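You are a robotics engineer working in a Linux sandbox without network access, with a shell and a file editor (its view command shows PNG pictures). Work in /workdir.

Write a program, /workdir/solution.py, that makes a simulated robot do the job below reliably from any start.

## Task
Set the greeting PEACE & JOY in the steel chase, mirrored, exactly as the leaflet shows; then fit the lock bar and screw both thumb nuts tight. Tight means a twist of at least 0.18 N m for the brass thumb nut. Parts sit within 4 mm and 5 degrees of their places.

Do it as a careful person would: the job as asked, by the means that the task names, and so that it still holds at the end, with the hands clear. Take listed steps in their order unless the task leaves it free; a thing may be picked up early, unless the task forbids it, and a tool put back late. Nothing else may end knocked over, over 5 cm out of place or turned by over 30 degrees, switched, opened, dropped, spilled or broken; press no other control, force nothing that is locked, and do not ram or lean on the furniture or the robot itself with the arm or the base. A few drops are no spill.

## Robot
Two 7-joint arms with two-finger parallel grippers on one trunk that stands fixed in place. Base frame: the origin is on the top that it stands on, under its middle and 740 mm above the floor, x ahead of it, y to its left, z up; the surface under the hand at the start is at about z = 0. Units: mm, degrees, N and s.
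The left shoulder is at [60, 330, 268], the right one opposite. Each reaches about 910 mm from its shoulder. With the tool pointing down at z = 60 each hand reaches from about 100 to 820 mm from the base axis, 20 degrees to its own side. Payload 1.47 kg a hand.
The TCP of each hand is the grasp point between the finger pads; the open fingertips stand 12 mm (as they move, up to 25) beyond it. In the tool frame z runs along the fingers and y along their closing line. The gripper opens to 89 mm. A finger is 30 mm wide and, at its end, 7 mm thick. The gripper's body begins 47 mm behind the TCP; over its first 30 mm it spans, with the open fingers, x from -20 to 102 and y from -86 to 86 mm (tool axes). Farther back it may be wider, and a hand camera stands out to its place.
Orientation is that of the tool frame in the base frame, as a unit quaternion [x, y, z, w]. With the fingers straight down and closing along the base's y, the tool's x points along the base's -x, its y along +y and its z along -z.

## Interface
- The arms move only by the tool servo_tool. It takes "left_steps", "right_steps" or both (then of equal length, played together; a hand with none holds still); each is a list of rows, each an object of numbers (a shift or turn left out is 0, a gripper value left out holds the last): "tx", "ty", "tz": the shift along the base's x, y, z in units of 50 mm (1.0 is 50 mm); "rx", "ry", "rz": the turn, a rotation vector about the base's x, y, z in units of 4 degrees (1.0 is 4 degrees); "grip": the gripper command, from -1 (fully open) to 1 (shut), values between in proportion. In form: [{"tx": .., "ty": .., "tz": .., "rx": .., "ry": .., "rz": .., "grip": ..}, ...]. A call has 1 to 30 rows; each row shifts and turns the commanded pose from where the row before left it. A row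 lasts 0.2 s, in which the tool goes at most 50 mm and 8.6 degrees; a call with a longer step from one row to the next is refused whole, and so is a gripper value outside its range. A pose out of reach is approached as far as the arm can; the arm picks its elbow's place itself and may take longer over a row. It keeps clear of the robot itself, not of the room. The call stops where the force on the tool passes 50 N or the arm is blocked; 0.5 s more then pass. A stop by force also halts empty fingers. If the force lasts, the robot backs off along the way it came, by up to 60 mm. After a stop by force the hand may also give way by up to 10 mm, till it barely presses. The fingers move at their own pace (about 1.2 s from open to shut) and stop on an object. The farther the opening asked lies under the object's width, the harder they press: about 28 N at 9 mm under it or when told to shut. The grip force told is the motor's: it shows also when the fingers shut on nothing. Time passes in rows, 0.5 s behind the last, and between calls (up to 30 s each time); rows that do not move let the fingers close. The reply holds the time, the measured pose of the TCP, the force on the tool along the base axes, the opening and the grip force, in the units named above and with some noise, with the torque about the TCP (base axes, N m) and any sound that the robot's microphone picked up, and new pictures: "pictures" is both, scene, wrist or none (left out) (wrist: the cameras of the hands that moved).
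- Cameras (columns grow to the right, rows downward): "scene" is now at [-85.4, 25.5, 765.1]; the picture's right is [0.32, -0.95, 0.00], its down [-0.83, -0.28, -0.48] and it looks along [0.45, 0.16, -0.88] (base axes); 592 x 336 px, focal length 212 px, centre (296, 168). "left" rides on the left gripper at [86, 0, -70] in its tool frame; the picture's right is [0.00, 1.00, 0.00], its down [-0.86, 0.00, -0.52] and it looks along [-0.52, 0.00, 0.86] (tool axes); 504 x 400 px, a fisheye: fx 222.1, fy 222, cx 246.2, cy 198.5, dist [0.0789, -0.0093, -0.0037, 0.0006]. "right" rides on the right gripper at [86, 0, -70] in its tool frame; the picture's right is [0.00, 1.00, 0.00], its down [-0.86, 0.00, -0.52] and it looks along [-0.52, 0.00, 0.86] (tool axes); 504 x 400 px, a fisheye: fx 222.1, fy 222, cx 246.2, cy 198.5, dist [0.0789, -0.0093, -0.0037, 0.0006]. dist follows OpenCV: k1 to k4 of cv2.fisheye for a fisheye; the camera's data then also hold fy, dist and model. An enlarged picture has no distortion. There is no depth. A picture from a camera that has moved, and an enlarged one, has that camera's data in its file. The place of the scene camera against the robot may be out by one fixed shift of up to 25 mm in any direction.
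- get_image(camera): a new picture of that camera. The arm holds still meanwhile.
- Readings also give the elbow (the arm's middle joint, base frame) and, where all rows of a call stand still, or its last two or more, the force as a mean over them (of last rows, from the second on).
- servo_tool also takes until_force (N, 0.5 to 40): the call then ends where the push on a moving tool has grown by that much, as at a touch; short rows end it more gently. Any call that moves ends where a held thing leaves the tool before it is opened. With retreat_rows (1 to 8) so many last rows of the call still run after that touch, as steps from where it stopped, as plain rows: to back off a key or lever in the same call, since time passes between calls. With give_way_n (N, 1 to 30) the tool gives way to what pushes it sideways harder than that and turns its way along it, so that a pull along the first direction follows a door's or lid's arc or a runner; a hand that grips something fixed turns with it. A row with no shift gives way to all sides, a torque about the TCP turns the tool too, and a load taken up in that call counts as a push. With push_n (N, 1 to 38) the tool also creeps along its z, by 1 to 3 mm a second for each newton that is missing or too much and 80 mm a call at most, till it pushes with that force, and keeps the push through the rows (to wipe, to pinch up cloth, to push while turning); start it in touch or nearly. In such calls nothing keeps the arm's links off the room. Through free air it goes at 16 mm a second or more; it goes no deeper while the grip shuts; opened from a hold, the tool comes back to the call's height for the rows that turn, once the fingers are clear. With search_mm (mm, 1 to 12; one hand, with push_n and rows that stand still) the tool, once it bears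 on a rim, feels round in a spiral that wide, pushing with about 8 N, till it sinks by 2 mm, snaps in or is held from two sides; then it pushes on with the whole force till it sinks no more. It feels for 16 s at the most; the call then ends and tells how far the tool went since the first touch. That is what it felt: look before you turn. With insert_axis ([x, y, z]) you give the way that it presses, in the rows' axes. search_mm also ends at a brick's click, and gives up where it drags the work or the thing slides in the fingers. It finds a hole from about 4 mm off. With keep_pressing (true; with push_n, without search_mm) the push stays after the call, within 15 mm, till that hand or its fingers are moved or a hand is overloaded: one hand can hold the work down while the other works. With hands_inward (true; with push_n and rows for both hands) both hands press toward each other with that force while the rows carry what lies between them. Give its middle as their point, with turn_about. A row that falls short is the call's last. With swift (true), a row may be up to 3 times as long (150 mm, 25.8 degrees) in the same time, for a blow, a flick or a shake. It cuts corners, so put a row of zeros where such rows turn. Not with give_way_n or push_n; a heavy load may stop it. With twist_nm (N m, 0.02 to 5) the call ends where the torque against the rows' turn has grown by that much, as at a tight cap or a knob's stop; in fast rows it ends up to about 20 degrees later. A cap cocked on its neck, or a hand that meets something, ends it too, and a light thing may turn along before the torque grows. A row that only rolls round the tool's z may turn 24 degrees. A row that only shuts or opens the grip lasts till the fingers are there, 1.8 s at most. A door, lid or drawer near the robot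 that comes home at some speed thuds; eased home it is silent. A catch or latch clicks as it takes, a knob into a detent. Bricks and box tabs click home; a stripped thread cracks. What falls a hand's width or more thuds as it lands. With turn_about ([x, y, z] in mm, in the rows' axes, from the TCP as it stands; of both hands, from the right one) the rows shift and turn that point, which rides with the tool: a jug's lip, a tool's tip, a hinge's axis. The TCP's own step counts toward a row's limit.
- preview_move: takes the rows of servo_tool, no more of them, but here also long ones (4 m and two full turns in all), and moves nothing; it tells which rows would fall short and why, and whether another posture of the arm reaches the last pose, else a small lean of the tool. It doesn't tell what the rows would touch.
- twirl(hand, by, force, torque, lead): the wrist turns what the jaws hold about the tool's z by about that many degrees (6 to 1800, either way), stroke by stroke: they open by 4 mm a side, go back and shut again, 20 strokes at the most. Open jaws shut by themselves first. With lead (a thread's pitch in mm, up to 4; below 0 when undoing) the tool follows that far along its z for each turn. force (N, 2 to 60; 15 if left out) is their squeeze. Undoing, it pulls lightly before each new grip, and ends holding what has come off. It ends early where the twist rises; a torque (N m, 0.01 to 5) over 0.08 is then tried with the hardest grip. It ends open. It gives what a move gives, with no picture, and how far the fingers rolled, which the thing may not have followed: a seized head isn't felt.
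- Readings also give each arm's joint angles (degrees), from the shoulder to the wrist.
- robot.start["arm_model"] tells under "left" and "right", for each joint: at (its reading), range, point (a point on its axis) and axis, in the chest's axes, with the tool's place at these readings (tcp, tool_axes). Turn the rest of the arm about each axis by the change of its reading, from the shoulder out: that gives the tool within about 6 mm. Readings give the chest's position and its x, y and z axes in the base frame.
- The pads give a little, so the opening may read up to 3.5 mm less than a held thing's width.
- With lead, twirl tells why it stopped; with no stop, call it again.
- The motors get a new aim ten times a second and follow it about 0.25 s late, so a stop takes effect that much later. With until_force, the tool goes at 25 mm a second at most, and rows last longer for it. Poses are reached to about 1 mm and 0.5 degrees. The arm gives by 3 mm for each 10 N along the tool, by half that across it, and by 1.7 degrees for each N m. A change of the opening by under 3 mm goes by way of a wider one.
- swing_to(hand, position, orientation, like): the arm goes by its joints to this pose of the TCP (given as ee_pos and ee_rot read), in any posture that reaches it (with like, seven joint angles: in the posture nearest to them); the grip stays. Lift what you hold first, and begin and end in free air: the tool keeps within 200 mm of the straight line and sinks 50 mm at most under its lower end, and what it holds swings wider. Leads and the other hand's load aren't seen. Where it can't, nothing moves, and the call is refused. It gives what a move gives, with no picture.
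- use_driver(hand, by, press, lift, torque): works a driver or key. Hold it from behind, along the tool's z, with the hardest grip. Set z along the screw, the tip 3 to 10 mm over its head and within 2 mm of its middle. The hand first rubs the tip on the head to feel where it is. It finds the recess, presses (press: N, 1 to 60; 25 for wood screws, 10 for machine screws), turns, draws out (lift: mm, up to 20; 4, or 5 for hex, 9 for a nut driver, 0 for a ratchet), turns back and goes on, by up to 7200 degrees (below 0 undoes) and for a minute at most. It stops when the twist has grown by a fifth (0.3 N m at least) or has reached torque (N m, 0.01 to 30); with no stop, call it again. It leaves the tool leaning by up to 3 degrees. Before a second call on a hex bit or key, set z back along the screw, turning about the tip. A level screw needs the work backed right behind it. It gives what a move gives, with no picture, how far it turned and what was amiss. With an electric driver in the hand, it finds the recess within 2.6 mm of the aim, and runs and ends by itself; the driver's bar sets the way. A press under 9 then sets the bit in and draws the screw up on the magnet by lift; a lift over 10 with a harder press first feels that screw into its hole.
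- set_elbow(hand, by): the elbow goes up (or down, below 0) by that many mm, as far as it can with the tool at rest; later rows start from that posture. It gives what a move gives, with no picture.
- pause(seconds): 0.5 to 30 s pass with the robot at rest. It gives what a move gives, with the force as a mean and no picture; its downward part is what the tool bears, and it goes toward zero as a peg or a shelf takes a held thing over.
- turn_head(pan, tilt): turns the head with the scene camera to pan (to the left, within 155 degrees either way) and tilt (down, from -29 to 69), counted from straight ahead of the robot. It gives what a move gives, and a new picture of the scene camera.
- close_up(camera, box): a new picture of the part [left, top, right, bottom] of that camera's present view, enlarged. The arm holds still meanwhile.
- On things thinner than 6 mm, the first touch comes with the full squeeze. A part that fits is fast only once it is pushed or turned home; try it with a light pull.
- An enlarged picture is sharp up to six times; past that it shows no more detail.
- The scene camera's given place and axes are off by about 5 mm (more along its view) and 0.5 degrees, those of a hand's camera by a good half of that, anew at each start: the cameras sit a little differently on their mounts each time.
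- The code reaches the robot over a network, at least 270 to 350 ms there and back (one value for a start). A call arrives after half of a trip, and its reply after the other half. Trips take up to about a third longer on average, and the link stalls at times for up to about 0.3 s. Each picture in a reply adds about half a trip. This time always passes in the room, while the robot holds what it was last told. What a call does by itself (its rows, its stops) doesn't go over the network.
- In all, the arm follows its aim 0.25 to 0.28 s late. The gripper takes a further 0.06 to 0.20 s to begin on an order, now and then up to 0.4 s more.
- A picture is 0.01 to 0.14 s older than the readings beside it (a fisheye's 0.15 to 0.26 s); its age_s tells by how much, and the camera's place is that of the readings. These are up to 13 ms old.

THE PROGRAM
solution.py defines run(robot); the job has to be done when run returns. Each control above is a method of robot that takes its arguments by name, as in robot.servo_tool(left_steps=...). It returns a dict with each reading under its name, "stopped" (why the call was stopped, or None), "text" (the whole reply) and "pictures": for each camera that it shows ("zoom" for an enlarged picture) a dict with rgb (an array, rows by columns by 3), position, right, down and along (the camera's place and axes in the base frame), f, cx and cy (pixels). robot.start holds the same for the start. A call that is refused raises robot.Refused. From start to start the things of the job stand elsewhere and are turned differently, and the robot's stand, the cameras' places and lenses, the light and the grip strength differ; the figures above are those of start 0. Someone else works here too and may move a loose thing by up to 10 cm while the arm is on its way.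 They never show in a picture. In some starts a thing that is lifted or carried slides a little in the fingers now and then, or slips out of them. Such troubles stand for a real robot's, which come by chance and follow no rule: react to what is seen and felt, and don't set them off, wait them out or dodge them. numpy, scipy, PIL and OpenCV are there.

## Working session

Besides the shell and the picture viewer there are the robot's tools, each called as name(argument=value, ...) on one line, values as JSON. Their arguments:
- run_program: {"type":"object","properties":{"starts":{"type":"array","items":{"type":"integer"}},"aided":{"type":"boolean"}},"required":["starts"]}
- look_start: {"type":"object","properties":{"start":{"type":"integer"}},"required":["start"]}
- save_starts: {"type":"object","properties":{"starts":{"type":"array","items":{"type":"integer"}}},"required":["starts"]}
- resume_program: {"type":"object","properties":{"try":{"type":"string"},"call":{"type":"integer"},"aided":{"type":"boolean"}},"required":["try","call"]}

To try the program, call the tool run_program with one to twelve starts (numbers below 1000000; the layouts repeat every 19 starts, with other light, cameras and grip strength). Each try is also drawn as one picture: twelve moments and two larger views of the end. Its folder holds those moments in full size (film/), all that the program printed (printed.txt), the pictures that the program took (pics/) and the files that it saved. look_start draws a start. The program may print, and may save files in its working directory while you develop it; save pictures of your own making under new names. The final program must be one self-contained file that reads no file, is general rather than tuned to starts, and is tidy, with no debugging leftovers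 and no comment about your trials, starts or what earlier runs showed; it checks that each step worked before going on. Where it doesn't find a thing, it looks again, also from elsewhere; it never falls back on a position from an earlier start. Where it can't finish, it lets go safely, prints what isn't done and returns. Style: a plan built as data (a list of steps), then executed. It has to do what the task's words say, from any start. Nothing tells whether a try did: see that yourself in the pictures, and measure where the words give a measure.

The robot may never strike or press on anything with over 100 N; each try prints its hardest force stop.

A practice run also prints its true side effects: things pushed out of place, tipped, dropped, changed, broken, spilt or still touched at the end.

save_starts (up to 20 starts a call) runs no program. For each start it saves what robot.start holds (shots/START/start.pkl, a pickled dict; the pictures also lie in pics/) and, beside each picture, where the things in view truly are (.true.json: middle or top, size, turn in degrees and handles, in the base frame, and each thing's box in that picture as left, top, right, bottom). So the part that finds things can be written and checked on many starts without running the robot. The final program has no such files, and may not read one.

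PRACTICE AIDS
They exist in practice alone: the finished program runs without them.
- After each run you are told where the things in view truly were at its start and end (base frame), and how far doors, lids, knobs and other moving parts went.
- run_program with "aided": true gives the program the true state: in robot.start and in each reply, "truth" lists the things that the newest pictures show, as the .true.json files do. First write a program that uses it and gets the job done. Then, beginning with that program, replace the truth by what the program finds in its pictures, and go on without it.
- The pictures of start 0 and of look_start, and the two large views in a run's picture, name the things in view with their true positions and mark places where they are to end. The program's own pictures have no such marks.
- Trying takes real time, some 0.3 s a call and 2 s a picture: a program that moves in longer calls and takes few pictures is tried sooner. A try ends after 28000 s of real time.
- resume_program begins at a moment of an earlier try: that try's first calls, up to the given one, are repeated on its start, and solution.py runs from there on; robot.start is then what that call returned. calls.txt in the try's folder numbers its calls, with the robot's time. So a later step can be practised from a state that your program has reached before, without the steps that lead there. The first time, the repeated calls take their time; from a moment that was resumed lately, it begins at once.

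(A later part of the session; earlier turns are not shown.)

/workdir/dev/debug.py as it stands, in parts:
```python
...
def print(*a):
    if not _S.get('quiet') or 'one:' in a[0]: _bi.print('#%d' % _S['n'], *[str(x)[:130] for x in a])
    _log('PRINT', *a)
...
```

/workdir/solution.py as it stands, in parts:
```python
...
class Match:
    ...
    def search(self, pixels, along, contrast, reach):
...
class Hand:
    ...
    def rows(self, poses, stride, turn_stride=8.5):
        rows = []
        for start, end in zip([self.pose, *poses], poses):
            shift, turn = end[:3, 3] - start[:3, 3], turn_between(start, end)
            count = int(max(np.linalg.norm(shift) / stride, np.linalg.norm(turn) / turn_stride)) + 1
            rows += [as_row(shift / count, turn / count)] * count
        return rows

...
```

run_program(starts=[100,101,102,103,104,105,106,107,108,109,110,111])

```text
start 100: the program ran to its end; ended at 1209 s after 688 calls; force stops 0; side effects: none; picture: runs/029_start100/film.png
truly, at the start (base frame, mm): steel type chase middle [304.0, 307.0, 16.0], turned -85.0 degrees; red star type middle [195.0, 67.0, 12.0], turned -135.0 degrees; letter e type middle [161.0, 376.0, 12.0], turned -118.0 degrees; letter c type middle [407.0, 117.0, 12.0], turned -96.0 degrees; letter a type middle [347.0, 547.0, 12.0], turned -79.0 degrees; letter e type middle [262.0, 22.0, 12.0], turned -66.0 degrees; letter p type middle [278.0, 499.0, 12.0], turned -115.0 degrees; red star type middle [310.0, 646.0, 12.0], turned -69.0 degrees; grey spacer middle [343.0, 483.0, 10.0], turned -104.0 degrees; green tree type middle [385.0, 62.0, 12.0], turned -68.0 degrees; letter y type middle [104.0, 454.0, 12.0], turned -121.0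 degrees; letter o type middle [82.0, 197.0, 12.0], turned -101.0 degrees; letter j type middle [268.0, 583.0, 12.0], turned -62.0 degrees; ampersand type middle [284.0, 127.0, 12.0], turned -83.0 degrees; grey spacer middle [351.0, 119.0, 10.0], turned -78.0 degrees; alloy lock bar middle [416.0, 448.0, 6.0], turned -7.0 degrees
truly, at the end (base frame, mm): steel type chase middle [303.0, 307.0, 16.0], turned -85.0 degrees; red star type middle [338.0, 240.0, 20.0], turned -85.0 degrees; letter e type middle [333.0, 291.0, 20.0], turned -85.0 degrees; letter c type middle [328.0, 348.0, 20.0], turned -85.0 degrees; letter a type middle [331.0, 319.0, 20.0], turned -85.0 degrees; letter e type middle [326.0, 373.0, 20.0], turned -85.0 degrees; letter p type middle [336.0, 267.0, 20.0], turned -85.0 degrees; red star type middle [324.0, 399.0, 20.0], turned -85.0 degrees; grey spacer middle [281.0, 232.0, 18.0], turned -85.0 degrees; green tree type middle [269.0, 371.0, 20.0], turned -85.0 degrees; letter y type middle [272.0, 344.0, 20.0], turned -85.0 degrees; letter o type middle [275.0, 314.0, 20.0], turned -85.0 degrees; letter j type middle [276.0, 289.0, 20.0], turned -85.0 degrees; ampersand type middle [279.0, 263.0, 20.0], turned -85.0 degrees; grey spacer middle [267.0, 396.0, 18.0], turned -85.0 degrees; alloy lock bar middle [312.0, 206.0, 14.0], turned -84.0 degrees
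set E as block 2 of line 1: the E is not where it should be
Done: the greeting is set and locked.

start 101: the program ran to its end; ended at 1215 s after 700 calls; force stops 0; side effects: none; picture: runs/029_start101/film.png
truly, at the start (base frame, mm): steel type chase middle [294.0, 261.0, 16.0], turned -92.0 degrees; red star type middle [227.0, -9.0, 12.0], turned -77.0 degrees; letter e type middle [222.0, 473.0, 12.0], turned -104.0 degrees; letter c type middle [448.0, 90.0, 12.0], turned -103.0 degrees; letter a type middle [330.0, 565.0, 12.0], turned -51.0 degrees; letter e type middle [168.0, -2.0, 12.0], turned -114.0 degrees; letter p type middle [292.0, 439.0, 12.0], turned -120.0 degrees; red star type middle [353.0, 492.0, 12.0], turned -124.0 degrees; grey spacer middle [418.0, 446.0, 10.0], turned -61.0 degrees; green tree type middle [388.0, -21.0, 12.0], turned -71.0 degrees; letter y type middle [133.0, 400.0, 12.0], turned -132.0 degrees; letter o type middle [115.0, 138.0, 12.0], turned -67.0 degrees; letter j type middle [212.0, 526.0, 12.0], turned -91.0 degrees; ampersand type middle [270.0, 96.0, 12.0], turned -92.0 degrees; grey spacer middle [361.0, 81.0, 10.0], turned -86.0 degrees; alloy lock bar middle [398.0, 336.0, 6.0], turned 3.0 degrees
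truly, at the end (base frame, mm): steel type chase middle [294.0, 261.0, 16.0], turned -92.0 degrees; red star type middle [325.0, 350.0, 20.0], turned -92.0 degrees; letter e type middle [322.0, 241.0, 20.0], turned -92.0 degrees; letter c type middle [323.0, 299.0, 20.0], turned -92.0 degrees; letter a type middle [323.0, 269.0, 20.0], turned -92.0 degrees; letter e type middle [324.0, 324.0, 20.0], turned -92.0 degrees; letter p type middle [321.0, 217.0, 20.0], turned -92.0 degrees; red star type middle [320.0, 189.0, 20.0], turned -92.0 degrees; grey spacer middle [268.0, 354.0, 18.0], turned -92.0 degrees; green tree type middle [268.0, 328.0, 20.0], turned -92.0 degrees; letter y type middle [267.0, 301.0, 20.0], turned -92.0 degrees; letter o type middle [266.0, 271.0, 20.0], turned -92.0 degrees; letter j type middle [265.0, 246.0, 20.0], turned -92.0 degrees; ampersand type middle [264.0, 220.0, 20.0], turned -92.0 degrees; grey spacer middle [264.0, 188.0, 18.0], turned -92.0 degrees; alloy lock bar middle [292.0, 159.0, 14.0], turned -92.0 degrees
set E as block 5 of line 1: the E is not where it should be
Done: the greeting is set and locked.

start 102: the program ran to its end; ended at 1177 s after 629 calls; force stops 0; side effects: none; picture: runs/029_start102/film.png
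truly, at the start (base frame, mm): steel type chase middle [288.0, 285.0, 16.0], turned -89.0 degrees; red star type middle [186.0, 67.0, 12.0], turned -105.0 degrees; letter e type middle [200.0, 453.0, 12.0], turned -103.0 degrees; letter c type middle [422.0, 87.0, 12.0], turned -64.0 degrees; letter a type middle [329.0, 561.0, 12.0], turned -76.0 degrees; letter e type middle [343.0, 23.0, 12.0], turned -79.0 degrees; letter p type middle [286.0, 461.0, 12.0], turned -83.0 degrees; red star type middle [416.0, 553.0, 12.0], turned -77.0 degrees; grey spacer middle [386.0, 448.0, 10.0], turned -108.0 degrees; green tree type middle [404.0, 11.0, 12.0], turned -74.0 degrees; letter y type middle [193.0, 542.0, 12.0], turned -59.0 degrees; letter o type middle [142.0, 174.0, 12.0], turned -77.0 degrees; letter j type middle [253.0, 550.0, 12.0], turned -67.0 degrees; ampersand type middle [278.0, 89.0, 12.0], turned -104.0 degrees; grey spacer middle [347.0, 77.0, 10.0], turned -89.0 degrees; alloy lock bar middle [416.0, 297.0, 6.0], turned -4.0 degrees
truly, at the end (base frame, mm): steel type chase middle [287.0, 285.0, 16.0], turned -89.0 degrees; red star type middle [317.0, 215.0, 20.0], turned -89.0 degrees; letter e type middle [316.0, 267.0, 20.0], turned -89.0 degrees; letter c type middle [314.0, 325.0, 20.0], turned -89.0 degrees; letter a type middle [315.0, 295.0, 20.0], turned -89.0 degrees; letter e type middle [314.0, 349.0, 20.0], turned -89.0 degrees; letter p type middle [316.0, 243.0, 20.0], turned -89.0 degrees; red star type middle [314.0, 376.0, 20.0], turned -89.0 degrees; grey spacer middle [260.0, 213.0, 18.0], turned -89.0 degrees; green tree type middle [257.0, 351.0, 20.0], turned -89.0 degrees; letter y type middle [258.0, 324.0,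 20.0], turned -89.0 degrees; letter o type middle [258.0, 294.0, 20.0], turned -89.0 degrees; letter j type middle [258.0, 270.0, 20.0], turned -89.0 degrees; ampersand type middle [259.0, 243.0, 20.0], turned -89.0 degrees; grey spacer middle [256.0, 377.0, 18.0], turned -89.0 degrees; alloy lock bar middle [289.0, 184.0, 14.0], turned -89.0 degrees
Done: the greeting is set and locked.

start 103: the program ran to its end; ended at 1265 s after 690 calls; force stops 0; side effects: none; picture: runs/029_start103/film.png
truly, at the start (base frame, mm): steel type chase middle [266.0, 273.0, 16.0], turned -92.0 degrees; red star type middle [194.0, -15.0, 12.0], turned -110.0 degrees; letter e type middle [225.0, 479.0, 12.0], turned -59.0 degrees; letter c type middle [410.0, 79.0, 12.0], turned -104.0 degrees; letter a type middle [352.0, 520.0, 12.0], turned -47.0 degrees; letter e type middle [294.0, -24.0, 12.0], turned -126.0 degrees; letter p type middle [288.0, 462.0, 12.0], turned -75.0 degrees; red star type middle [437.0, 533.0, 12.0], turned -86.0 degrees; grey spacer middle [375.0, 457.0, 10.0], turned -64.0 degrees; green tree type middle [444.0, 7.0, 12.0], turned -105.0 degrees; letter y type middle [124.0, 493.0, 12.0], turned -86.0 degrees; letter o type middle [148.0, 92.0, 12.0], turned -119.0 degrees; letter j type middle [204.0, 536.0, 12.0], turned -98.0 degrees; ampersand type middle [277.0, 97.0, 12.0], turned -97.0 degrees; grey spacer middle [337.0, 89.0, 10.0], turned -93.0 degrees; alloy lock bar middle [410.0, 353.0, 6.0], turned -14.0 degrees
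truly, at the end (base frame, mm): steel type chase middle [265.0, 273.0, 16.0], turned -92.0 degrees; red star type middle [297.0, 362.0, 20.0], turned -92.0 degrees; letter e type middle [293.0, 253.0, 20.0], turned -93.0 degrees; letter c type middle [295.0, 311.0, 20.0], turned -93.0 degrees; letter a type middle [294.0, 281.0, 20.0], turned -93.0 degrees; letter e type middle [296.0, 336.0, 20.0], turned -92.0 degrees; letter p type middle [292.0, 230.0, 20.0], turned -93.0 degrees; red star type middle [290.0, 202.0, 20.0], turned -93.0 degrees; grey spacer middle [234.0, 202.0, 18.0], turned -92.0 degrees; green tree type middle [240.0, 341.0, 20.0], turned -92.0 degrees; letter y type middle [238.0, 314.0, 20.0], turned -92.0 degrees; letter o type middle [237.0, 284.0, 20.0], turned -92.0 degrees; letter j type middle [236.0, 259.0, 20.0], turned -92.0 degrees; ampersand type middle [235.0, 232.0, 20.0], turned -92.0 degrees; grey spacer middle [240.0, 367.0, 18.0], turned -92.0 degrees; alloy lock bar middle [261.0, 173.0, 14.0], turned -92.0 degrees
put the lower thumb nut on its stud: the nut slipped out of the fingers
Done: the greeting is set and locked.

start 104: the program ran to its end; ended at 1535 s after 897 calls; force stops 0; side effects: none; picture: runs/029_start104/film.png
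truly, at the start (base frame, mm): steel type chase middle [231.0, 274.0, 16.0], turned -67.0 degrees; red star type middle [168.0, 6.0, 12.0], turned -124.0 degrees; letter e type middle [183.0, 462.0, 12.0], turned -120.0 degrees; letter c type middle [441.0, 75.0, 12.0], turned -100.0 degrees; letter a type middle [283.0, 567.0, 12.0], turned -85.0 degrees; letter e type middle [296.0, -6.0, 12.0], turned -62.0 degrees; letter p type middle [283.0, 450.0, 12.0], turned -96.0 degrees; red star type middle [463.0, 543.0, 12.0], turned -62.0 degrees; grey spacer middle [361.0, 459.0, 10.0], turned -72.0 degrees; green tree type middle [425.0, -2.0, 12.0], turned -56.0 degrees; letter y type middle [103.0, 490.0, 12.0], turned -132.0 degrees; letter o type middle [144.0, 91.0, 12.0], turned -85.0 degrees; letter j type middle [379.0, 539.0, 12.0], turned -85.0 degrees; ampersand type middle [279.0, 70.0, 12.0], turned -84.0 degrees; grey spacer middle [353.0, 95.0, 10.0], turned -80.0 degrees; alloy lock bar middle [384.0, 347.0, 6.0], turned 4.0 degrees
truly, at the end (base frame, mm): steel type chase middle [231.0, 274.0, 16.0], turned -67.0 degrees; red star type middle [221.0, 368.0, 20.0], turned -67.0 degrees; letter e type middle [264.0, 268.0, 20.0], turned -67.0 degrees; letter c type middle [242.0, 321.0, 20.0], turned -67.0 degrees; letter a type middle [253.0, 293.0, 20.0], turned -67.0 degrees; letter e type middle [232.0, 343.0, 20.0], turned -67.0 degrees; letter p type middle [273.0, 246.0, 20.0], turned -67.0 degrees; red star type middle [284.0, 221.0, 20.0], turned -67.0 degrees; grey spacer middle [233.0, 196.0, 18.0], turned -67.0 degrees; green tree type middle [178.0, 324.0, 20.0], turned -67.0 degrees; letter y type middle [189.0, 299.0, 20.0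], turned -67.0 degrees; letter o type middle [201.0, 271.0, 20.0], turned -67.0 degrees; letter j type middle [210.0, 249.0, 20.0], turned -67.0 degrees; ampersand type middle [221.0, 224.0, 20.0], turned -67.0 degrees; grey spacer middle [169.0, 348.0, 18.0], turned -67.0 degrees; alloy lock bar middle [270.0, 180.0, 14.0], turned -67.0 degrees
put the lower thumb nut on its stud: the nut slipped out of the fingers
stand up what has fallen: the nut slipped out of the fingers
stand up what has fallen: the nut is not where it should be
Done: the greeting is set and locked.

start 105: the program ran to its end; ended at 1215 s after 703 calls; force stops 0; side effects: none; picture: runs/029_start105/film.png
truly, at the start (base frame, mm): steel type chase middle [229.0, 274.0, 16.0], turned -64.0 degrees; red star type middle [205.0, 16.0, 12.0], turned -90.0 degrees; letter e type middle [242.0, 464.0, 12.0], turned -69.0 degrees; letter c type middle [454.0, 94.0, 12.0], turned -83.0 degrees; letter a type middle [260.0, 565.0, 12.0], turned -82.0 degrees; letter e type middle [309.0, 70.0, 12.0], turned -82.0 degrees; letter p type middle [336.0, 461.0, 12.0], turned -105.0 degrees; red star type middle [328.0, 565.0, 12.0], turned -55.0 degrees; grey spacer middle [413.0, 438.0, 10.0], turned -83.0 degrees; green tree type middle [340.0, -15.0, 12.0], turned -78.0 degrees; letter y type middle [143.0, 486.0, 12.0], turned -104.0 degrees; letter o type middle [232.0, 82.0, 12.0], turned -118.0 degrees; letter j type middle [289.0, 514.0, 12.0], turned -88.0 degrees; ampersand type middle [381.0, 216.0, 12.0], turned -100.0 degrees; grey spacer middle [366.0, 86.0, 10.0], turned -83.0 degrees; alloy lock bar middle [377.0, 338.0, 6.0], turned 4.0 degrees
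truly, at the end (base frame, mm): steel type chase middle [229.0, 274.0, 16.0], turned -64.0 degrees; red star type middle [216.0, 368.0, 20.0], turned -64.0 degrees; letter e type middle [263.0, 270.0, 20.0], turned -64.0 degrees; letter c type middle [238.0, 322.0, 20.0], turned -64.0 degrees; letter a type middle [251.0, 295.0, 20.0], turned -64.0 degrees; letter e type middle [228.0, 344.0, 20.0], turned -64.0 degrees; letter p type middle [274.0, 248.0, 20.0], turned -64.0 degrees; red star type middle [285.0, 224.0, 20.0], turned -65.0 degrees; grey spacer middle [235.0, 197.0, 18.0], turned -64.0 degrees; green tree type middle [175.0, 322.0, 20.0], turned -64.0 degrees; letter y type middle [187.0, 297.0, 20.0], turned -64.0 degrees; letter o type middle [200.0, 271.0, 20.0], turned -64.0 degrees; letter j type middle [211.0, 248.0, 20.0], turned -64.0 degrees; ampersand type middle [222.0, 224.0, 20.0], turned -64.0 degrees; grey spacer middle [164.0, 345.0, 18.0], turned -64.0 degrees; alloy lock bar middle [274.0, 183.0, 14.0], turned -64.0 degrees
set P as block 6 of line 1: the P is not where it should be
Done: the greeting is set and locked.

start 106: the program ran to its end; ended at 1228 s after 674 calls; force stops 0; side effects: none; picture: runs/029_start106/film.png
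truly, at the start (base frame, mm): steel type chase middle [296.0, 251.0, 16.0], turned -95.0 degrees; red star type middle [222.0, -34.0, 12.0], turned -124.0 degrees; letter e type middle [183.0, 443.0, 12.0], turned -76.0 degrees; letter c type middle [413.0, 45.0, 12.0], turned -83.0 degrees; letter a type middle [353.0, 498.0, 12.0], turned -95.0 degrees; letter e type middle [287.0, -1.0, 12.0], turned -117.0 degrees; letter p type middle [182.0, 393.0, 12.0], turned -99.0 degrees; red star type middle [359.0, 560.0, 12.0], turned -112.0 degrees; grey spacer middle [345.0, 444.0, 10.0], turned -109.0 degrees; green tree type middle [357.0, 8.0, 12.0], turned -79.0 degrees; letter y type middle [227.0, 501.0, 12.0], turned -121.0 degrees; letter o type middle [187.0, 82.0, 12.0], turned -88.0 degrees; letter j type middle [240.0, 555.0, 12.0], turned -97.0 degrees; ampersand type middle [175.0, 156.0, 12.0], turned -96.0 degrees; grey spacer middle [351.0, 65.0, 10.0], turned -81.0 degrees; alloy lock bar middle [432.0, 319.0, 6.0], turned -4.0 degrees
truly, at the end (base frame, mm): steel type chase middle [296.0, 251.0, 16.0], turned -95.0 degrees; red star type middle [319.0, 179.0, 20.0], turned -95.0 degrees; letter e type middle [323.0, 230.0, 20.0], turned -95.0 degrees; letter c type middle [327.0, 287.0, 20.0], turned -95.0 degrees; letter a type middle [325.0, 257.0, 20.0], turned -95.0 degrees; letter e type middle [329.0, 312.0, 20.0], turned -95.0 degrees; letter p type middle [321.0, 206.0, 20.0], turned -95.0 degrees; red star type middle [331.0, 338.0, 20.0], turned -95.0 degrees; grey spacer middle [262.0, 181.0, 18.0], turned -95.0 degrees; green tree type middle [273.0, 320.0, 20.0], turned -95.0 degrees; letter y type middle [271.0, 292.0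, 20.0], turned -95.0 degrees; letter o type middle [268.0, 263.0, 20.0], turned -95.0 degrees; letter j type middle [266.0, 238.0, 20.0], turned -95.0 degrees; ampersand type middle [264.0, 211.0, 20.0], turned -95.0 degrees; grey spacer middle [275.0, 345.0, 18.0], turned -95.0 degrees; alloy lock bar middle [288.0, 149.0, 14.0], turned -95.0 degrees
Done: the greeting is set and locked.

start 107: the program ran to its end; ended at 1260 s after 704 calls; force stops 0; side effects: none; picture: runs/029_start107/film.png
truly, at the start (base frame, mm): steel type chase middle [239.0, 259.0, 16.0], turned -100.0 degrees; red star type middle [209.0, 9.0, 12.0], turned -112.0 degrees; letter e type middle [289.0, 426.0, 12.0], turned -98.0 degrees; letter c type middle [409.0, 21.0, 12.0], turned -89.0 degrees; letter a type middle [263.0, 566.0, 12.0], turned -104.0 degrees; letter e type middle [351.0, -20.0, 12.0], turned -73.0 degrees; letter p type middle [281.0, 471.0, 12.0], turned -90.0 degrees; red star type middle [464.0, 431.0, 12.0], turned -90.0 degrees; grey spacer middle [347.0, 457.0, 10.0], turned -96.0 degrees; green tree type middle [284.0, -39.0, 12.0], turned -54.0 degrees; letter y type middle [187.0, 548.0, 12.0], turned -105.0 degrees; letter o type middle [283.0, 88.0, 12.0], turned -79.0 degrees; letter j type middle [195.0, 473.0, 12.0], turned -88.0 degrees; ampersand type middle [345.0, 72.0, 12.0], turned -73.0 degrees; grey spacer middle [388.0, 148.0, 10.0], turned -89.0 degrees; alloy lock bar middle [456.0, 319.0, 6.0], turned -12.0 degrees
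truly, at the end (base frame, mm): steel type chase middle [239.0, 259.0, 16.0], turned -100.0 degrees; red star type middle [283.0, 343.0, 20.0], turned -100.0 degrees; letter e type middle [264.0, 235.0, 20.0], turned -100.0 degrees; letter c type middle [273.0, 293.0, 20.0], turned -100.0 degrees; letter a type middle [268.0, 263.0, 20.0], turned -100.0 degrees; letter e type middle [278.0, 317.0, 20.0], turned -100.0 degrees; letter p type middle [260.0, 212.0, 20.0], turned -100.0 degrees; red star type middle [256.0, 185.0, 20.0], turned -100.0 degrees; grey spacer middle [199.0, 193.0, 18.0], turned -100.0 degrees; green tree type middle [223.0, 330.0, 20.0], turned -100.0 degrees; letter y type middle [218.0, 303.0, 20.0], turned -100.0 degrees; letter o type middle [213.0, 273.0, 20.0], turned -100.0 degrees; letter j type middle [209.0, 249.0, 20.0], turned -100.0 degrees; ampersand type middle [204.0, 223.0, 20.0], turned -100.0 degrees; grey spacer middle [227.0, 355.0, 18.0], turned -100.0 degrees; alloy lock bar middle [223.0, 160.0, 14.0], turned -100.0 degrees
Done: the greeting is set and locked.

start 108: the program ran to its end; ended at 1347 s after 752 calls; force stops 0; side effects: none; picture: runs/029_start108/film.png
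truly, at the start (base frame, mm): steel type chase middle [236.0, 255.0, 16.0], turned -83.0 degrees; red star type middle [152.0, 6.0, 12.0], turned -107.0 degrees; letter e type middle [235.0, 452.0, 12.0], turned -82.0 degrees; letter c type middle [436.0, 60.0, 12.0], turned -116.0 degrees; letter a type middle [361.0, 521.0, 12.0], turned -82.0 degrees; letter e type middle [292.0, -6.0, 12.0], turned -94.0 degrees; letter p type middle [325.0, 431.0, 12.0], turned -79.0 degrees; red star type middle [474.0, 536.0, 12.0], turned -52.0 degrees; grey spacer middle [417.0, 439.0, 10.0], turned -78.0 degrees; green tree type middle [349.0, -26.0, 12.0], turned -93.0 degrees; letter y type middle [107.0, 425.0, 12.0], turned -53.0 degrees; letter o type middle [89.0, 156.0, 12.0], turned -103.0 degrees; letter j type middle [259.0, 498.0, 12.0], turned -119.0 degrees; ampersand type middle [328.0, 76.0, 12.0], turned -82.0 degrees; grey spacer middle [409.0, 159.0, 10.0], turned -62.0 degrees; alloy lock bar middle [398.0, 337.0, 6.0], turned 12.0 degrees
truly, at the end (base frame, mm): steel type chase middle [236.0, 255.0, 16.0], turned -83.0 degrees; red star type middle [252.0, 348.0, 20.0], turned -83.0 degrees; letter e type middle [266.0, 240.0, 20.0], turned -83.0 degrees; letter c type middle [259.0, 297.0, 20.0], turned -83.0 degrees; letter a type middle [263.0, 268.0, 20.0], turned -83.0 degrees; letter e type middle [256.0, 322.0, 20.0], turned -83.0 degrees; letter p type middle [269.0, 217.0, 20.0], turned -83.0 degrees; red star type middle [272.0, 189.0, 20.0], turned -83.0 degrees; grey spacer middle [216.0, 180.0, 18.0], turned -83.0 degrees; green tree type middle [199.0, 318.0, 20.0], turned -83.0 degrees; letter y type middle [202.0, 291.0,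 20.0], turned -83.0 degrees; letter o type middle [206.0, 261.0, 20.0], turned -83.0 degrees; letter j type middle [209.0, 237.0, 20.0], turned -83.0 degrees; ampersand type middle [212.0, 210.0, 20.0], turned -83.0 degrees; grey spacer middle [196.0, 343.0, 18.0], turned -83.0 degrees; alloy lock bar middle [249.0, 155.0, 14.0], turned -83.0 degrees
set star as block 7 of line 1: the star is not where it should be
put the lower thumb nut on its stud: the nut slipped out of the fingers
Done: the greeting is set and locked.

start 109: the program ran to its end; ended at 1214 s after 685 calls; force stops 0; side effects: none; picture: runs/029_start109/film.png
truly, at the start (base frame, mm): steel type chase middle [241.0, 231.0, 16.0], turned -87.0 degrees; red star type middle [187.0, 61.0, 12.0], turned -81.0 degrees; letter e type middle [196.0, 394.0, 12.0], turned -92.0 degrees; letter c type middle [417.0, 53.0, 12.0], turned -121.0 degrees; letter a type middle [343.0, 411.0, 12.0], turned -101.0 degrees; letter e type middle [264.0, -19.0, 12.0], turned -92.0 degrees; letter p type middle [272.0, 407.0, 12.0], turned -93.0 degrees; red star type middle [497.0, 415.0, 12.0], turned -108.0 degrees; grey spacer middle [422.0, 365.0, 10.0], turned -92.0 degrees; green tree type middle [400.0, -15.0, 12.0], turned -63.0 degrees; letter y type middle [218.0, 449.0, 12.0], turned -87.0 degrees; letter o type middle [115.0, 66.0, 12.0], turned -114.0 degrees; letter j type middle [245.0, 495.0, 12.0], turned -73.0 degrees; ampersand type middle [283.0, 30.0, 12.0], turned -80.0 degrees; grey spacer middle [341.0, 43.0, 10.0], turned -78.0 degrees; alloy lock bar middle [347.0, 276.0, 6.0], turned 5.0 degrees
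truly, at the end (base frame, mm): steel type chase middle [241.0, 231.0, 16.0], turned -87.0 degrees; red star type middle [265.0, 323.0, 20.0], turned -87.0 degrees; letter e type middle [270.0, 214.0, 20.0], turned -87.0 degrees; letter c type middle [267.0, 271.0, 20.0], turned -87.0 degrees; letter a type middle [269.0, 242.0, 20.0], turned -87.0 degrees; letter e type middle [266.0, 296.0, 20.0], turned -87.0 degrees; letter p type middle [271.0, 190.0, 20.0], turned -87.0 degrees; red star type middle [273.0, 163.0, 20.0], turned -87.0 degrees; grey spacer middle [207.0, 322.0, 18.0], turned -87.0 degrees; green tree type middle [208.0, 296.0, 20.0], turned -87.0 degrees; letter y type middle [210.0, 269.0, 20.0], turned -87.0 degrees; letter o type middle [212.0, 239.0, 20.0], turned -87.0 degrees; letter j type middle [213.0, 214.0, 20.0], turned -87.0 degrees; ampersand type middle [215.0, 188.0, 20.0], turned -87.0 degrees; grey spacer middle [216.0, 158.0, 18.0], turned -87.0 degrees; alloy lock bar middle [247.0, 130.0, 14.0], turned -87.0 degrees
Done: the greeting is set and locked.

start 110: the program ran to its end; ended at 1160 s after 662 calls; force stops 0; side effects: none; picture: runs/029_start110/film.png
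truly, at the start (base frame, mm): steel type chase middle [266.0, 264.0, 16.0], turned -90.0 degrees; red star type middle [204.0, 1.0, 12.0], turned -83.0 degrees; letter e type middle [138.0, 409.0, 12.0], turned -116.0 degrees; letter c type middle [430.0, 66.0, 12.0], turned -108.0 degrees; letter a type middle [346.0, 538.0, 12.0], turned -90.0 degrees; letter e type middle [225.0, 106.0, 12.0], turned -97.0 degrees; letter p type middle [274.0, 432.0, 12.0], turned -75.0 degrees; red star type middle [416.0, 567.0, 12.0], turned -72.0 degrees; grey spacer middle [346.0, 424.0, 10.0], turned -56.0 degrees; green tree type middle [385.0, 13.0, 12.0], turned -66.0 degrees; letter y type middle [170.0, 520.0, 12.0], turned -88.0 degrees; letter o type middle [145.0, 113.0, 12.0], turned -81.0 degrees; letter j type middle [248.0, 500.0, 12.0], turned -64.0 degrees; ampersand type middle [324.0, 71.0, 12.0], turned -104.0 degrees; grey spacer middle [452.0, 155.0, 10.0], turned -52.0 degrees; alloy lock bar middle [406.0, 363.0, 6.0], turned -2.0 degrees
truly, at the end (base frame, mm): steel type chase middle [266.0, 264.0, 16.0], turned -90.0 degrees; red star type middle [295.0, 354.0, 20.0], turned -90.0 degrees; letter e type middle [294.0, 245.0, 20.0], turned -90.0 degrees; letter c type middle [294.0, 303.0, 20.0], turned -90.0 degrees; letter a type middle [295.0, 273.0, 20.0], turned -90.0 degrees; letter e type middle [295.0, 327.0, 20.0], turned -90.0 degrees; letter p type middle [294.0, 221.0, 20.0], turned -90.0 degrees; red star type middle [295.0, 194.0, 20.0], turned -90.0 degrees; grey spacer middle [238.0, 191.0, 18.0], turned -90.0 degrees; green tree type middle [237.0, 330.0, 20.0], turned -90.0 degrees; letter y type middle [237.0, 303.0,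 20.0], turned -90.0 degrees; letter o type middle [238.0, 273.0, 20.0], turned -90.0 degrees; letter j type middle [238.0, 249.0, 20.0], turned -90.0 degrees; ampersand type middle [238.0, 222.0, 20.0], turned -90.0 degrees; grey spacer middle [238.0, 356.0, 18.0], turned -90.0 degrees; alloy lock bar middle [266.0, 162.0, 14.0], turned -89.0 degrees
Done: the greeting is set and locked.

start 111: the program ran to its end; ended at 1308 s after 730 calls; force stops 0; side effects: none; picture: runs/029_start111/film.png
truly, at the start (base frame, mm): steel type chase middle [228.0, 281.0, 16.0], turned -78.0 degrees; red star type middle [156.0, 19.0, 12.0], turned -77.0 degrees; letter e type middle [293.0, 471.0, 12.0], turned -100.0 degrees; letter c type middle [476.0, 104.0, 12.0], turned -93.0 degrees; letter a type middle [368.0, 547.0, 12.0], turned -84.0 degrees; letter e type middle [311.0, -9.0, 12.0], turned -76.0 degrees; letter p type middle [353.0, 347.0, 12.0], turned -128.0 degrees; red star type middle [349.0, 465.0, 12.0], turned -90.0 degrees; grey spacer middle [401.0, 404.0, 10.0], turned -83.0 degrees; green tree type middle [374.0, -26.0, 12.0], turned -93.0 degrees; letter y type middle [116.0, 498.0, 12.0], turned -78.0 degrees; letter o type middle [183.0, 74.0, 12.0], turned -104.0 degrees; letter j type middle [253.0, 538.0, 12.0], turned -107.0 degrees; ampersand type middle [284.0, 88.0, 12.0], turned -102.0 degrees; grey spacer middle [360.0, 67.0, 10.0], turned -80.0 degrees; alloy lock bar middle [404.0, 298.0, 6.0], turned 0.0 degrees
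truly, at the end (base frame, mm): steel type chase middle [228.0, 281.0, 16.0], turned -79.0 degrees; red star type middle [238.0, 375.0, 20.0], turned -79.0 degrees; letter e type middle [260.0, 269.0, 20.0], turned -79.0 degrees; letter c type middle [248.0, 325.0, 20.0], turned -79.0 degrees; letter a type middle [254.0, 296.0, 20.0], turned -79.0 degrees; letter e type middle [243.0, 349.0, 20.0], turned -79.0 degrees; letter p type middle [264.0, 245.0, 20.0], turned -78.0 degrees; red star type middle [270.0, 218.0, 20.0], turned -78.0 degrees; grey spacer middle [181.0, 366.0, 18.0], turned -79.0 degrees; green tree type middle [186.0, 341.0, 20.0], turned -79.0 degrees; letter y type middle [192.0, 314.0, 20.0], turned -79.0 degrees; letter o type middle [198.0, 285.0, 20.0], turned -79.0 degrees; letter j type middle [203.0, 261.0, 20.0], turned -78.0 degrees; ampersand type middle [208.0, 234.0, 20.0], turned -78.0 degrees; grey spacer middle [215.0, 205.0, 18.0], turned -79.0 degrees; alloy lock bar middle [248.0, 182.0, 14.0], turned -78.0 degrees
Done: the greeting is set and locked.
```

```bash
cd /workdir; cp solution.py dev/final_v3.py; ls runs/029_start104 runs/029_start104/film | head -30 | tr '\n' ' '; cd dev; cat > t.py <<'EOF'
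import cv2,glob,numpy as np,sys
ims=[]
for r in sorted(glob.glob(f'/workdir/runs/{sys.argv[1]}_*')):
    f=sorted(glob.glob(r+'/pics/*.png'))[-1]; im=cv2.imread(f); im=np.clip(im*(110/np.median(im)),0,255).astype(np.uint8)
    im=cv2.resize(im,(380,380),interpolation=cv2.INTER_AREA); cv2.putText(im,r[-3:]+' '+f.split('/')[-1],(4,16),0,.5,(0,255,255)); ims.append(im)
while len(ims)%4: ims.append(ims[0]*0)
cv2.imwrite('a.png',np.vstack([np.hstack(ims[i:i+4]) for i in range(0,len(ims),4)]))
EOF
python3 t.py 029; cd ../runs; for f in 02[04578]*/out.txt; do grep -B2 "PRINT put the .* nut slipped" $f | grep -v "^--" | paste - - - | grep -v INJECTED | sed -E 's/load \([^)]*\)//g; s/J3 \S+ EY \S+//g' | cut -c1-330 | sed "s/^/${f:0:11} /"; done | head -6
```

```text
runs/029_start104: calls.txt film film.png pics printed.txt solution.py  runs/029_start104/film: 00_0s.png 01_49s.png 02_97s.png 03_159s.png 04_222s.png 05_344s.png 06_474s.png 07_693s.png 08_810s.png 09_1049s.png 10_1225s.png 11_1535s.png 020_start24 #603 t769 L pick.move [3] (431.1 260.5 83.0|120.0 0.3 0.1)  w 25.7 F [0.2, 0.4, 0.4]   	#605 t771 L go.move [6] (389.2 229.2 83.7|73.5 -0.0 -0.2)  w 0.0 F [-0.7, 0.2, -1.0]   	PRINT put the upper thumb nut on its stud: the nut slipped out of the fingers
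020_start29 #711 t966 L pick.move [3] (430.7 322.1 82.7|89.6 0.1 0.2)  w 24.2 F [0.0, 0.1, -1.2]   	#713 t968 L go.move [5] (366.7 241.4 83.3|54.3 0.2 0.1)  w 0.0 F [0.6, 0.4, -0.2]   	PRINT put the upper thumb nut on its stud: the nut slipped out of the fingers
020_start30 #632 t831 L pick.move [3] (434.7 192.6 82.4|-119.7 0.1 0.1)  w 24.0 F [-0.6, -0.2, -0.5]   	#634 t834 L go.move [6] (385.3 165.9 82.4|-162.6 0.3 0.1)  w 0.2 F [0.0, -0.1, -0.5]  STOP stopped in row 6 (left hand): the held thing left the tool 	PRINT put the upper thumb nut on its stud: the nut slipped out of the fingers
025_start65 #757 t1055 L move._servo2 [3] (397.7 206.2 82.7|180.0 0.2 -0.3)  w 23.7 F [0.3, -0.4, 0.3]   	#759 t1057 L move._servo2 [6] (397.7 206.5 82.5|180.0 0.1 -0.3)  w 0.2 F [-0.1, 0.2, -0.4]  STOP stopped in row 1 (left hand): the held thing left the tool 	PRINT put the upper thumb nut on its stud: the nut slipped out of the fingers
027_start69 #706 t952 L grip._servo2 [1] (471.5 160.9 39.4|-150.1 0.4 -0.0)  w 26.0 F [0.8, -0.2, 0.4]   	#707 t954 L move._servo2 [3] (470.5 161.7 82.3|-150.1 0.3 0.1)  w 0.0 F [0.4, 0.2, 0.1]   	PRINT put the upper thumb nut on its stud: the nut slipped out of the fingers
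028_start70 #694 t956 L grip._servo2 [1] (425.1 174.8 38.7|-150.1 -0.1 -0.0)  w 26.0 F [-0.2, 0.0, -0.3]   	#695 t958 L move._servo2 [3] (424.4 174.6 82.1|-150.1 -0.0 0.0)  w 0.0 F [0.6, 0.1, -0.3]   	PRINT put the upper thumb nut on its stud: the nut slipped out of the fingers
```

View /workdir/dev/a.png

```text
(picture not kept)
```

```bash
cd /workdir; cmp solution.py dev/final_v3.py && echo same; cd runs; python3 - <<'EOF'
import glob,re,collections
picks=collections.Counter(); slips=collections.Counter(); rows=[]
for f in sorted(glob.glob('02[04578]_*/out.txt')):
    for sec in open(f).read().split('\n== ')[1:]:
        t=sec.split('\n')[0]; k='nut' if 'nut on its' in t else 'bar' if 'bar on' in t else 'block' if t.startswith('set') else None
        if not k or ' load ' not in sec or 'INJECTED' in sec: continue
        picks[k]+=1; s='slipped' in sec; slips[k]+=s
        if k=='nut' and f.startswith('020'):
            L=[l for l in sec.split('\n') if l.startswith('#') and ' w ' in l]; i=next(i for i,l in enumerate(L) if ' load ' in l)
            h=re.search(r'fit_held nut d (\(.*\))',sec)
            rows.append(f[9:11]+' '+L[i].split()[2]+' '+' '.join(re.search(r' w (\S+)',l)[1] for l in L[i-1:i+4])+(' SLIP' if s else ' '+h[1]))
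print(picks,slips); print('\n'.join(rows))
EOF
```

```text
same
Counter({'block': 535, 'nut': 74, 'bar': 38}) Counter({'block': 16, 'nut': 7, 'bar': 1})
19 L 25.8 25.8 25.8 25.8 25.8 (0.7 0.9 -0.9|-0.0 -0.1 0.2)
19 L 25.7 25.7 25.7 25.7 25.7 (1.2 0.4 -0.4|-0.0 -0.3 0.5)
20 L 25.2 25.2 25.2 25.2 25.2 (0.5 1.2 -1.0|-0.0 -0.1 0.1)
20 L 24.0 24.0 24.0 24.0 24.0 (-0.1 1.0 -1.0|0.0 0.0 0.5)
21 L 25.5 25.5 25.5 25.5 25.5 (-0.9 -0.1 -0.3|0.0 0.3 0.0)
21 L 23.9 23.9 23.9 23.9 23.9 (0.8 0.6 -0.5|-0.0 -0.3 0.5)
22 L 26.0 26.0 26.0 26.0 26.0 (0.9 1.3 -0.9|-0.0 -0.0 0.4)
22 L 23.9 23.9 23.9 23.9 23.9 (-0.2 0.3 -0.5|-0.0 -0.3 0.5)
24 L 25.7 25.7 0.0 SLIP
24 L 25.2 25.2 25.2 25.2 25.2 (-0.8 -0.6 -1.1|0.0 0.4 0.0)
24 L 23.6 23.6 23.6 23.6 23.6 (-1.3 0.6 -0.9|0.0 0.4 0.0)
25 L 23.9 23.9 23.9 23.9 23.9 (-0.6 2.3 -2.2|0.0 -0.0 -0.1)
25 L 24.9 24.9 24.9 24.9 24.9 (0.2 1.2 -1.4|-0.0 -0.1 0.3)
26 L 25.6 25.6 25.6 25.6 25.6 (-1.0 1.5 -1.5|0.0 0.0 -0.1)
26 L 24.0 24.0 24.0 24.0 24.0 (0.8 0.7 -0.8|-0.0 -0.3 0.5)
27 L 26.3 26.3 26.3 26.3 26.3 (1.0 1.8 -1.1|0.0 0.0 0.1)
27 L 25.9 25.9 25.9 25.9 25.9 (0.1 -2.1 -0.6|-0.0 0.5 -0.3)
29 L 24.2 24.2 0.0 SLIP
29 L 25.8 25.8 25.8 25.8 25.8 (0.5 0.9 -0.6|-0.0 -0.2 0.4)
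29 L 26.2 25.8 25.8 25.8 25.8 (-1.0 -0.5 -0.4|-0.0 0.6 -0.0)
30 L 24.0 24.0 0.2 SLIP
30 L 24.1 24.1 24.1 24.1 24.1 (0.3 2.0 -4.9|0.0 0.0 0.0)
30 L 25.2 25.2 25.2 25.2 25.2 (1.0 1.6 -1.5|-0.0 0.2 0.3)
31 L 25.8 25.8 25.8 25.8 25.8 (0.0 0.7 -0.6|0.0 0.0 0.3)
31 R 24.7 24.7 24.7 24.7 24.7 (1.0 -1.8 -1.1|-0.0 -0.5 0.0)
36 L 25.5 25.5 25.5 25.5 25.5 (-0.8 1.7 -1.6|0.0 -0.0 -0.4)
36 L 24.1 24.1 24.1 24.1 24.1 (1.3 1.4 -1.7|-0.0 -0.3 0.4)
```

```bash
cd /workdir && cmp solution.py dev/final_v3.py && echo same && wc solution.py && python -c "import ast;ast.parse(open('solution.py').read())" && grep -n -i -E "open\(|pickle|truth|debug|trial|start [0-9]|TODO" solution.py | head -20; ls
```

```text
same
 2154 12023 99368 solution.py
569:        trial = changed(step)
570:        return np.concatenate([match.misses(trial) for match in matches])
dev
pics
runs
shots
solution.py
start0
```

```bash
cd /workdir && sed -n 1,120p solution.py
```

```text
"""Set PEACE & JOY in the steel chase, fit the lock bar and tighten both thumb nuts.

The job is the list of steps that build_plan() returns; run() executes it. Lengths are in mm,
angles in degrees, and a pose is a 4 x 4 matrix in the base frame. A part's own frame has its
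origin in the middle of its foot, x along the line of type, y toward the glyph's top and z up.
"""
from collections import Counter, deque
from dataclasses import dataclass, replace
from functools import lru_cache
from itertools import islice, product
from typing import Callable

import cv2
import numpy as np
from scipy.ndimage import gaussian_filter1d
from scipy.spatial.transform import Rotation

# ---------------------------------------------------------------------------------------------
# The kit
# ---------------------------------------------------------------------------------------------

# The leaflet's two lines, each from the chase's closed end, and their channels' middles.
LINES = (
    ("star", "E", "C", "A", "E", "P", "star"),
    ("spacer", "tree", "Y", "O", "J", "&", "spacer"),
)
LINE_Y = (28.5, -28.5)
WIDTHS = {"P": 25, "E": 23, "A": 33, "C": 27, "&": 35, "J": 19, "O": 31, "Y": 29,
          "star": 30, "tree": 26, "spacer": 25}
BLOCK_LENGTH, BLOCK_HEIGHT, GLYPH_TOP = 36.0, 20.0, 23.0
BED_Z, RAIL_Z, STUD_Z = 8.0, 18.0, 32.0
WALL_X, RAIL_END_X, STUD_X = -105.0, 86.0, 101.7
STUD_Y = (40.0, -40.0)
BAR_SIZE = (28.0, 124.0, 12.0)
NUT_SIZE = (26.0, 26.0, 24.0)
BAR_TOP, THREAD_Z = BED_Z + BAR_SIZE[2], 26.0   # a nut rests at THREAD_Z till it is turned
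LEAFLET_WIDTH, LEAFLET_LENGTH, LEAFLET_SLOPE = 420.0, 297.0, 60.0


def home_x(line, index):
    """Where the middle of a block belongs along the chase."""
    widths = [WIDTHS[kind] for kind in LINES[line]]
    return WALL_X + sum(widths[:index]) + widths[index] / 2


def leeway(line, index):
    """How far short of home a block may stay and still leave room to put the next one in."""
    kind, *following = LINES[line][index:]
    if not following:
        return 0.0
    return RAIL_END_X + 4 - WIDTHS[following[0]] - WIDTHS[kind] / 2 - home_x(line, index)


# Outlines of the raised, mirrored glyphs in tenths of a millimetre: the rim, then any holes.
GLYPHS = {
    "P": (
        "-65,137 -84,123 -99,98 -103,47 -96,15 -83,-6 -59,-23 -34,-30 14,-31 17,-34 17,-124 "
        "-19,-132 -22,-146 5,-149 100,-147 101,-134 77,-128 73,-120 74,125 79,130 103,135 103,149 "
        "-18,149",
        "-13,125 17,124 18,16 15,-6 -8,-6 -25,0 -37,12 -44,30 -44,94 -37,110 -27,120",
    ),
    "E": (
        "-79,149 -80,76 -68,77 -61,124 3,127 21,123 20,18 15,14 -33,14 -40,45 -52,46 -50,-42 "
        "-40,-40 -33,-9 17,-9 20,-12 21,-123 14,-127 -69,-124 -73,-120 -81,-70 -92,-68 -90,-148 "
        "93,-148 92,-135 69,-128 67,-109 67,119 70,129 93,136 93,147",
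    ),
    "A": (
        "-28,148 -121,-122 -129,-130 -142,-134 -143,-147 -27,-148 -27,-135 -55,-128 -31,-53 "
        "-17,-49 68,-49 79,-63 98,-126 93,-130 67,-134 65,-147 142,-148 143,-135 128,-130 "
        "119,-114 29,146",
        "22,103 63,-25 -19,-27 -3,35 15,81 18,100",
    ),
    "C": (
        "-105,137 -109,134 -108,67 -95,67 -89,107 -66,122 -44,128 -16,128 16,116 32,99 46,69 "
        "52,39 54,-13 50,-51 41,-80 26,-104 7,-120 -13,-127 -40,-128 -79,-116 -92,-105 -98,-59 "
        "-112,-58 -115,-72 -112,-131 -81,-142 -36,-149 6,-148 52,-133 68,-122 95,-90 112,-42 "
        "115,-18 112,41 104,72 92,97 75,118 55,133 12,148 -37,150",
    ),
    "&": (
        "95,134 67,147 19,149 -9,140 -26,125 -35,106 -37,89 -31,59 -15,39 20,16 -55,-56 -63,-35 "
        "-68,9 -47,16 -48,29 -143,28 -142,16 -121,7 -107,-38 -86,-85 -131,-127 -153,-133 "
        "-153,-144 -76,-145 -48,-123 -24,-137 0,-145 66,-149 113,-138 141,-117 154,-87 154,-51 "
        "145,-26 133,-10 92,17 109,46 116,74 116,96 111,114",
        "83,-16 95,-40 98,-80 91,-103 76,-119 55,-127 19,-126 -5,-118 -27,-102 70,-7",
        "36,129 54,125 64,104 64,82 59,63 42,39 25,52 15,79 18,114 25,124",
    ),
    "J": (
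        "-71,149 -73,135 -49,127 -48,-68 -38,-108 -22,-130 0,-144 25,-149 70,-144 74,-137 72,-77 "
        "60,-78 54,-115 37,-126 22,-124 13,-116 4,-88 4,127 30,134 32,147 13,150",
    ),
    "O": (
        "-31,149 -63,140 -86,127 -104,110 -119,85 -129,56 -134,25 -134,-18 -128,-54 -106,-102 "
        "-75,-130 -47,-142 -23,-147 13,-148 45,-143 75,-131 92,-119 106,-104 121,-78 129,-55 "
        "135,-14 134,28 128,62 109,104 92,123 76,134 32,149",
        "8,130 40,118 53,104 62,85 71,31 71,-30 66,-67 50,-104 29,-122 -2,-128 -21,-125 -38,-116 "
        "-57,-91 -68,-50 -71,11 -65,70 -52,103 -37,119 -24,126",
    ),
    "Y": (
        "122,148 32,150 6,147 7,134 30,129 33,124 -18,4 -24,11 -70,122 -67,130 -44,136 -46,148 "
        "-120,149 -121,136 -99,128 -91,115 -28,-34 -28,-122 -33,-130 -65,-136 -64,-149 62,-149 "
        "61,-136 27,-128 25,-33 98,127 122,134",
    ),
    "star": (
        "-1,148 -17,50 -65,72 -43,21 -125,-1 -44,-21 -66,-72 -18,-52 -2,-147 1,-147 17,-50 22,-49 "
        "65,-72 43,-21 125,1 44,20 65,72 24,50 18,51",
    ),
    "tree": (
        "-2,151 -57,64 -57,60 -36,59 -34,55 -82,-16 -79,-20 -44,-23 -106,-99 -22,-101 -19,-149 "
        "15,-150 19,-148 21,-100 106,-97 42,-22 81,-19 32,57 57,60 57,64 4,148",
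    ),
}


# ---------------------------------------------------------------------------------------------
# Geometry
# ---------------------------------------------------------------------------------------------

def frame(x=0.0, y=0.0, z=0.0, yaw=0.0, pitch=0.0, roll=0.0):
    """The pose at (x, y, z), turned about z, then about its own y, then about its own x."""
    pose = np.eye(4)
```

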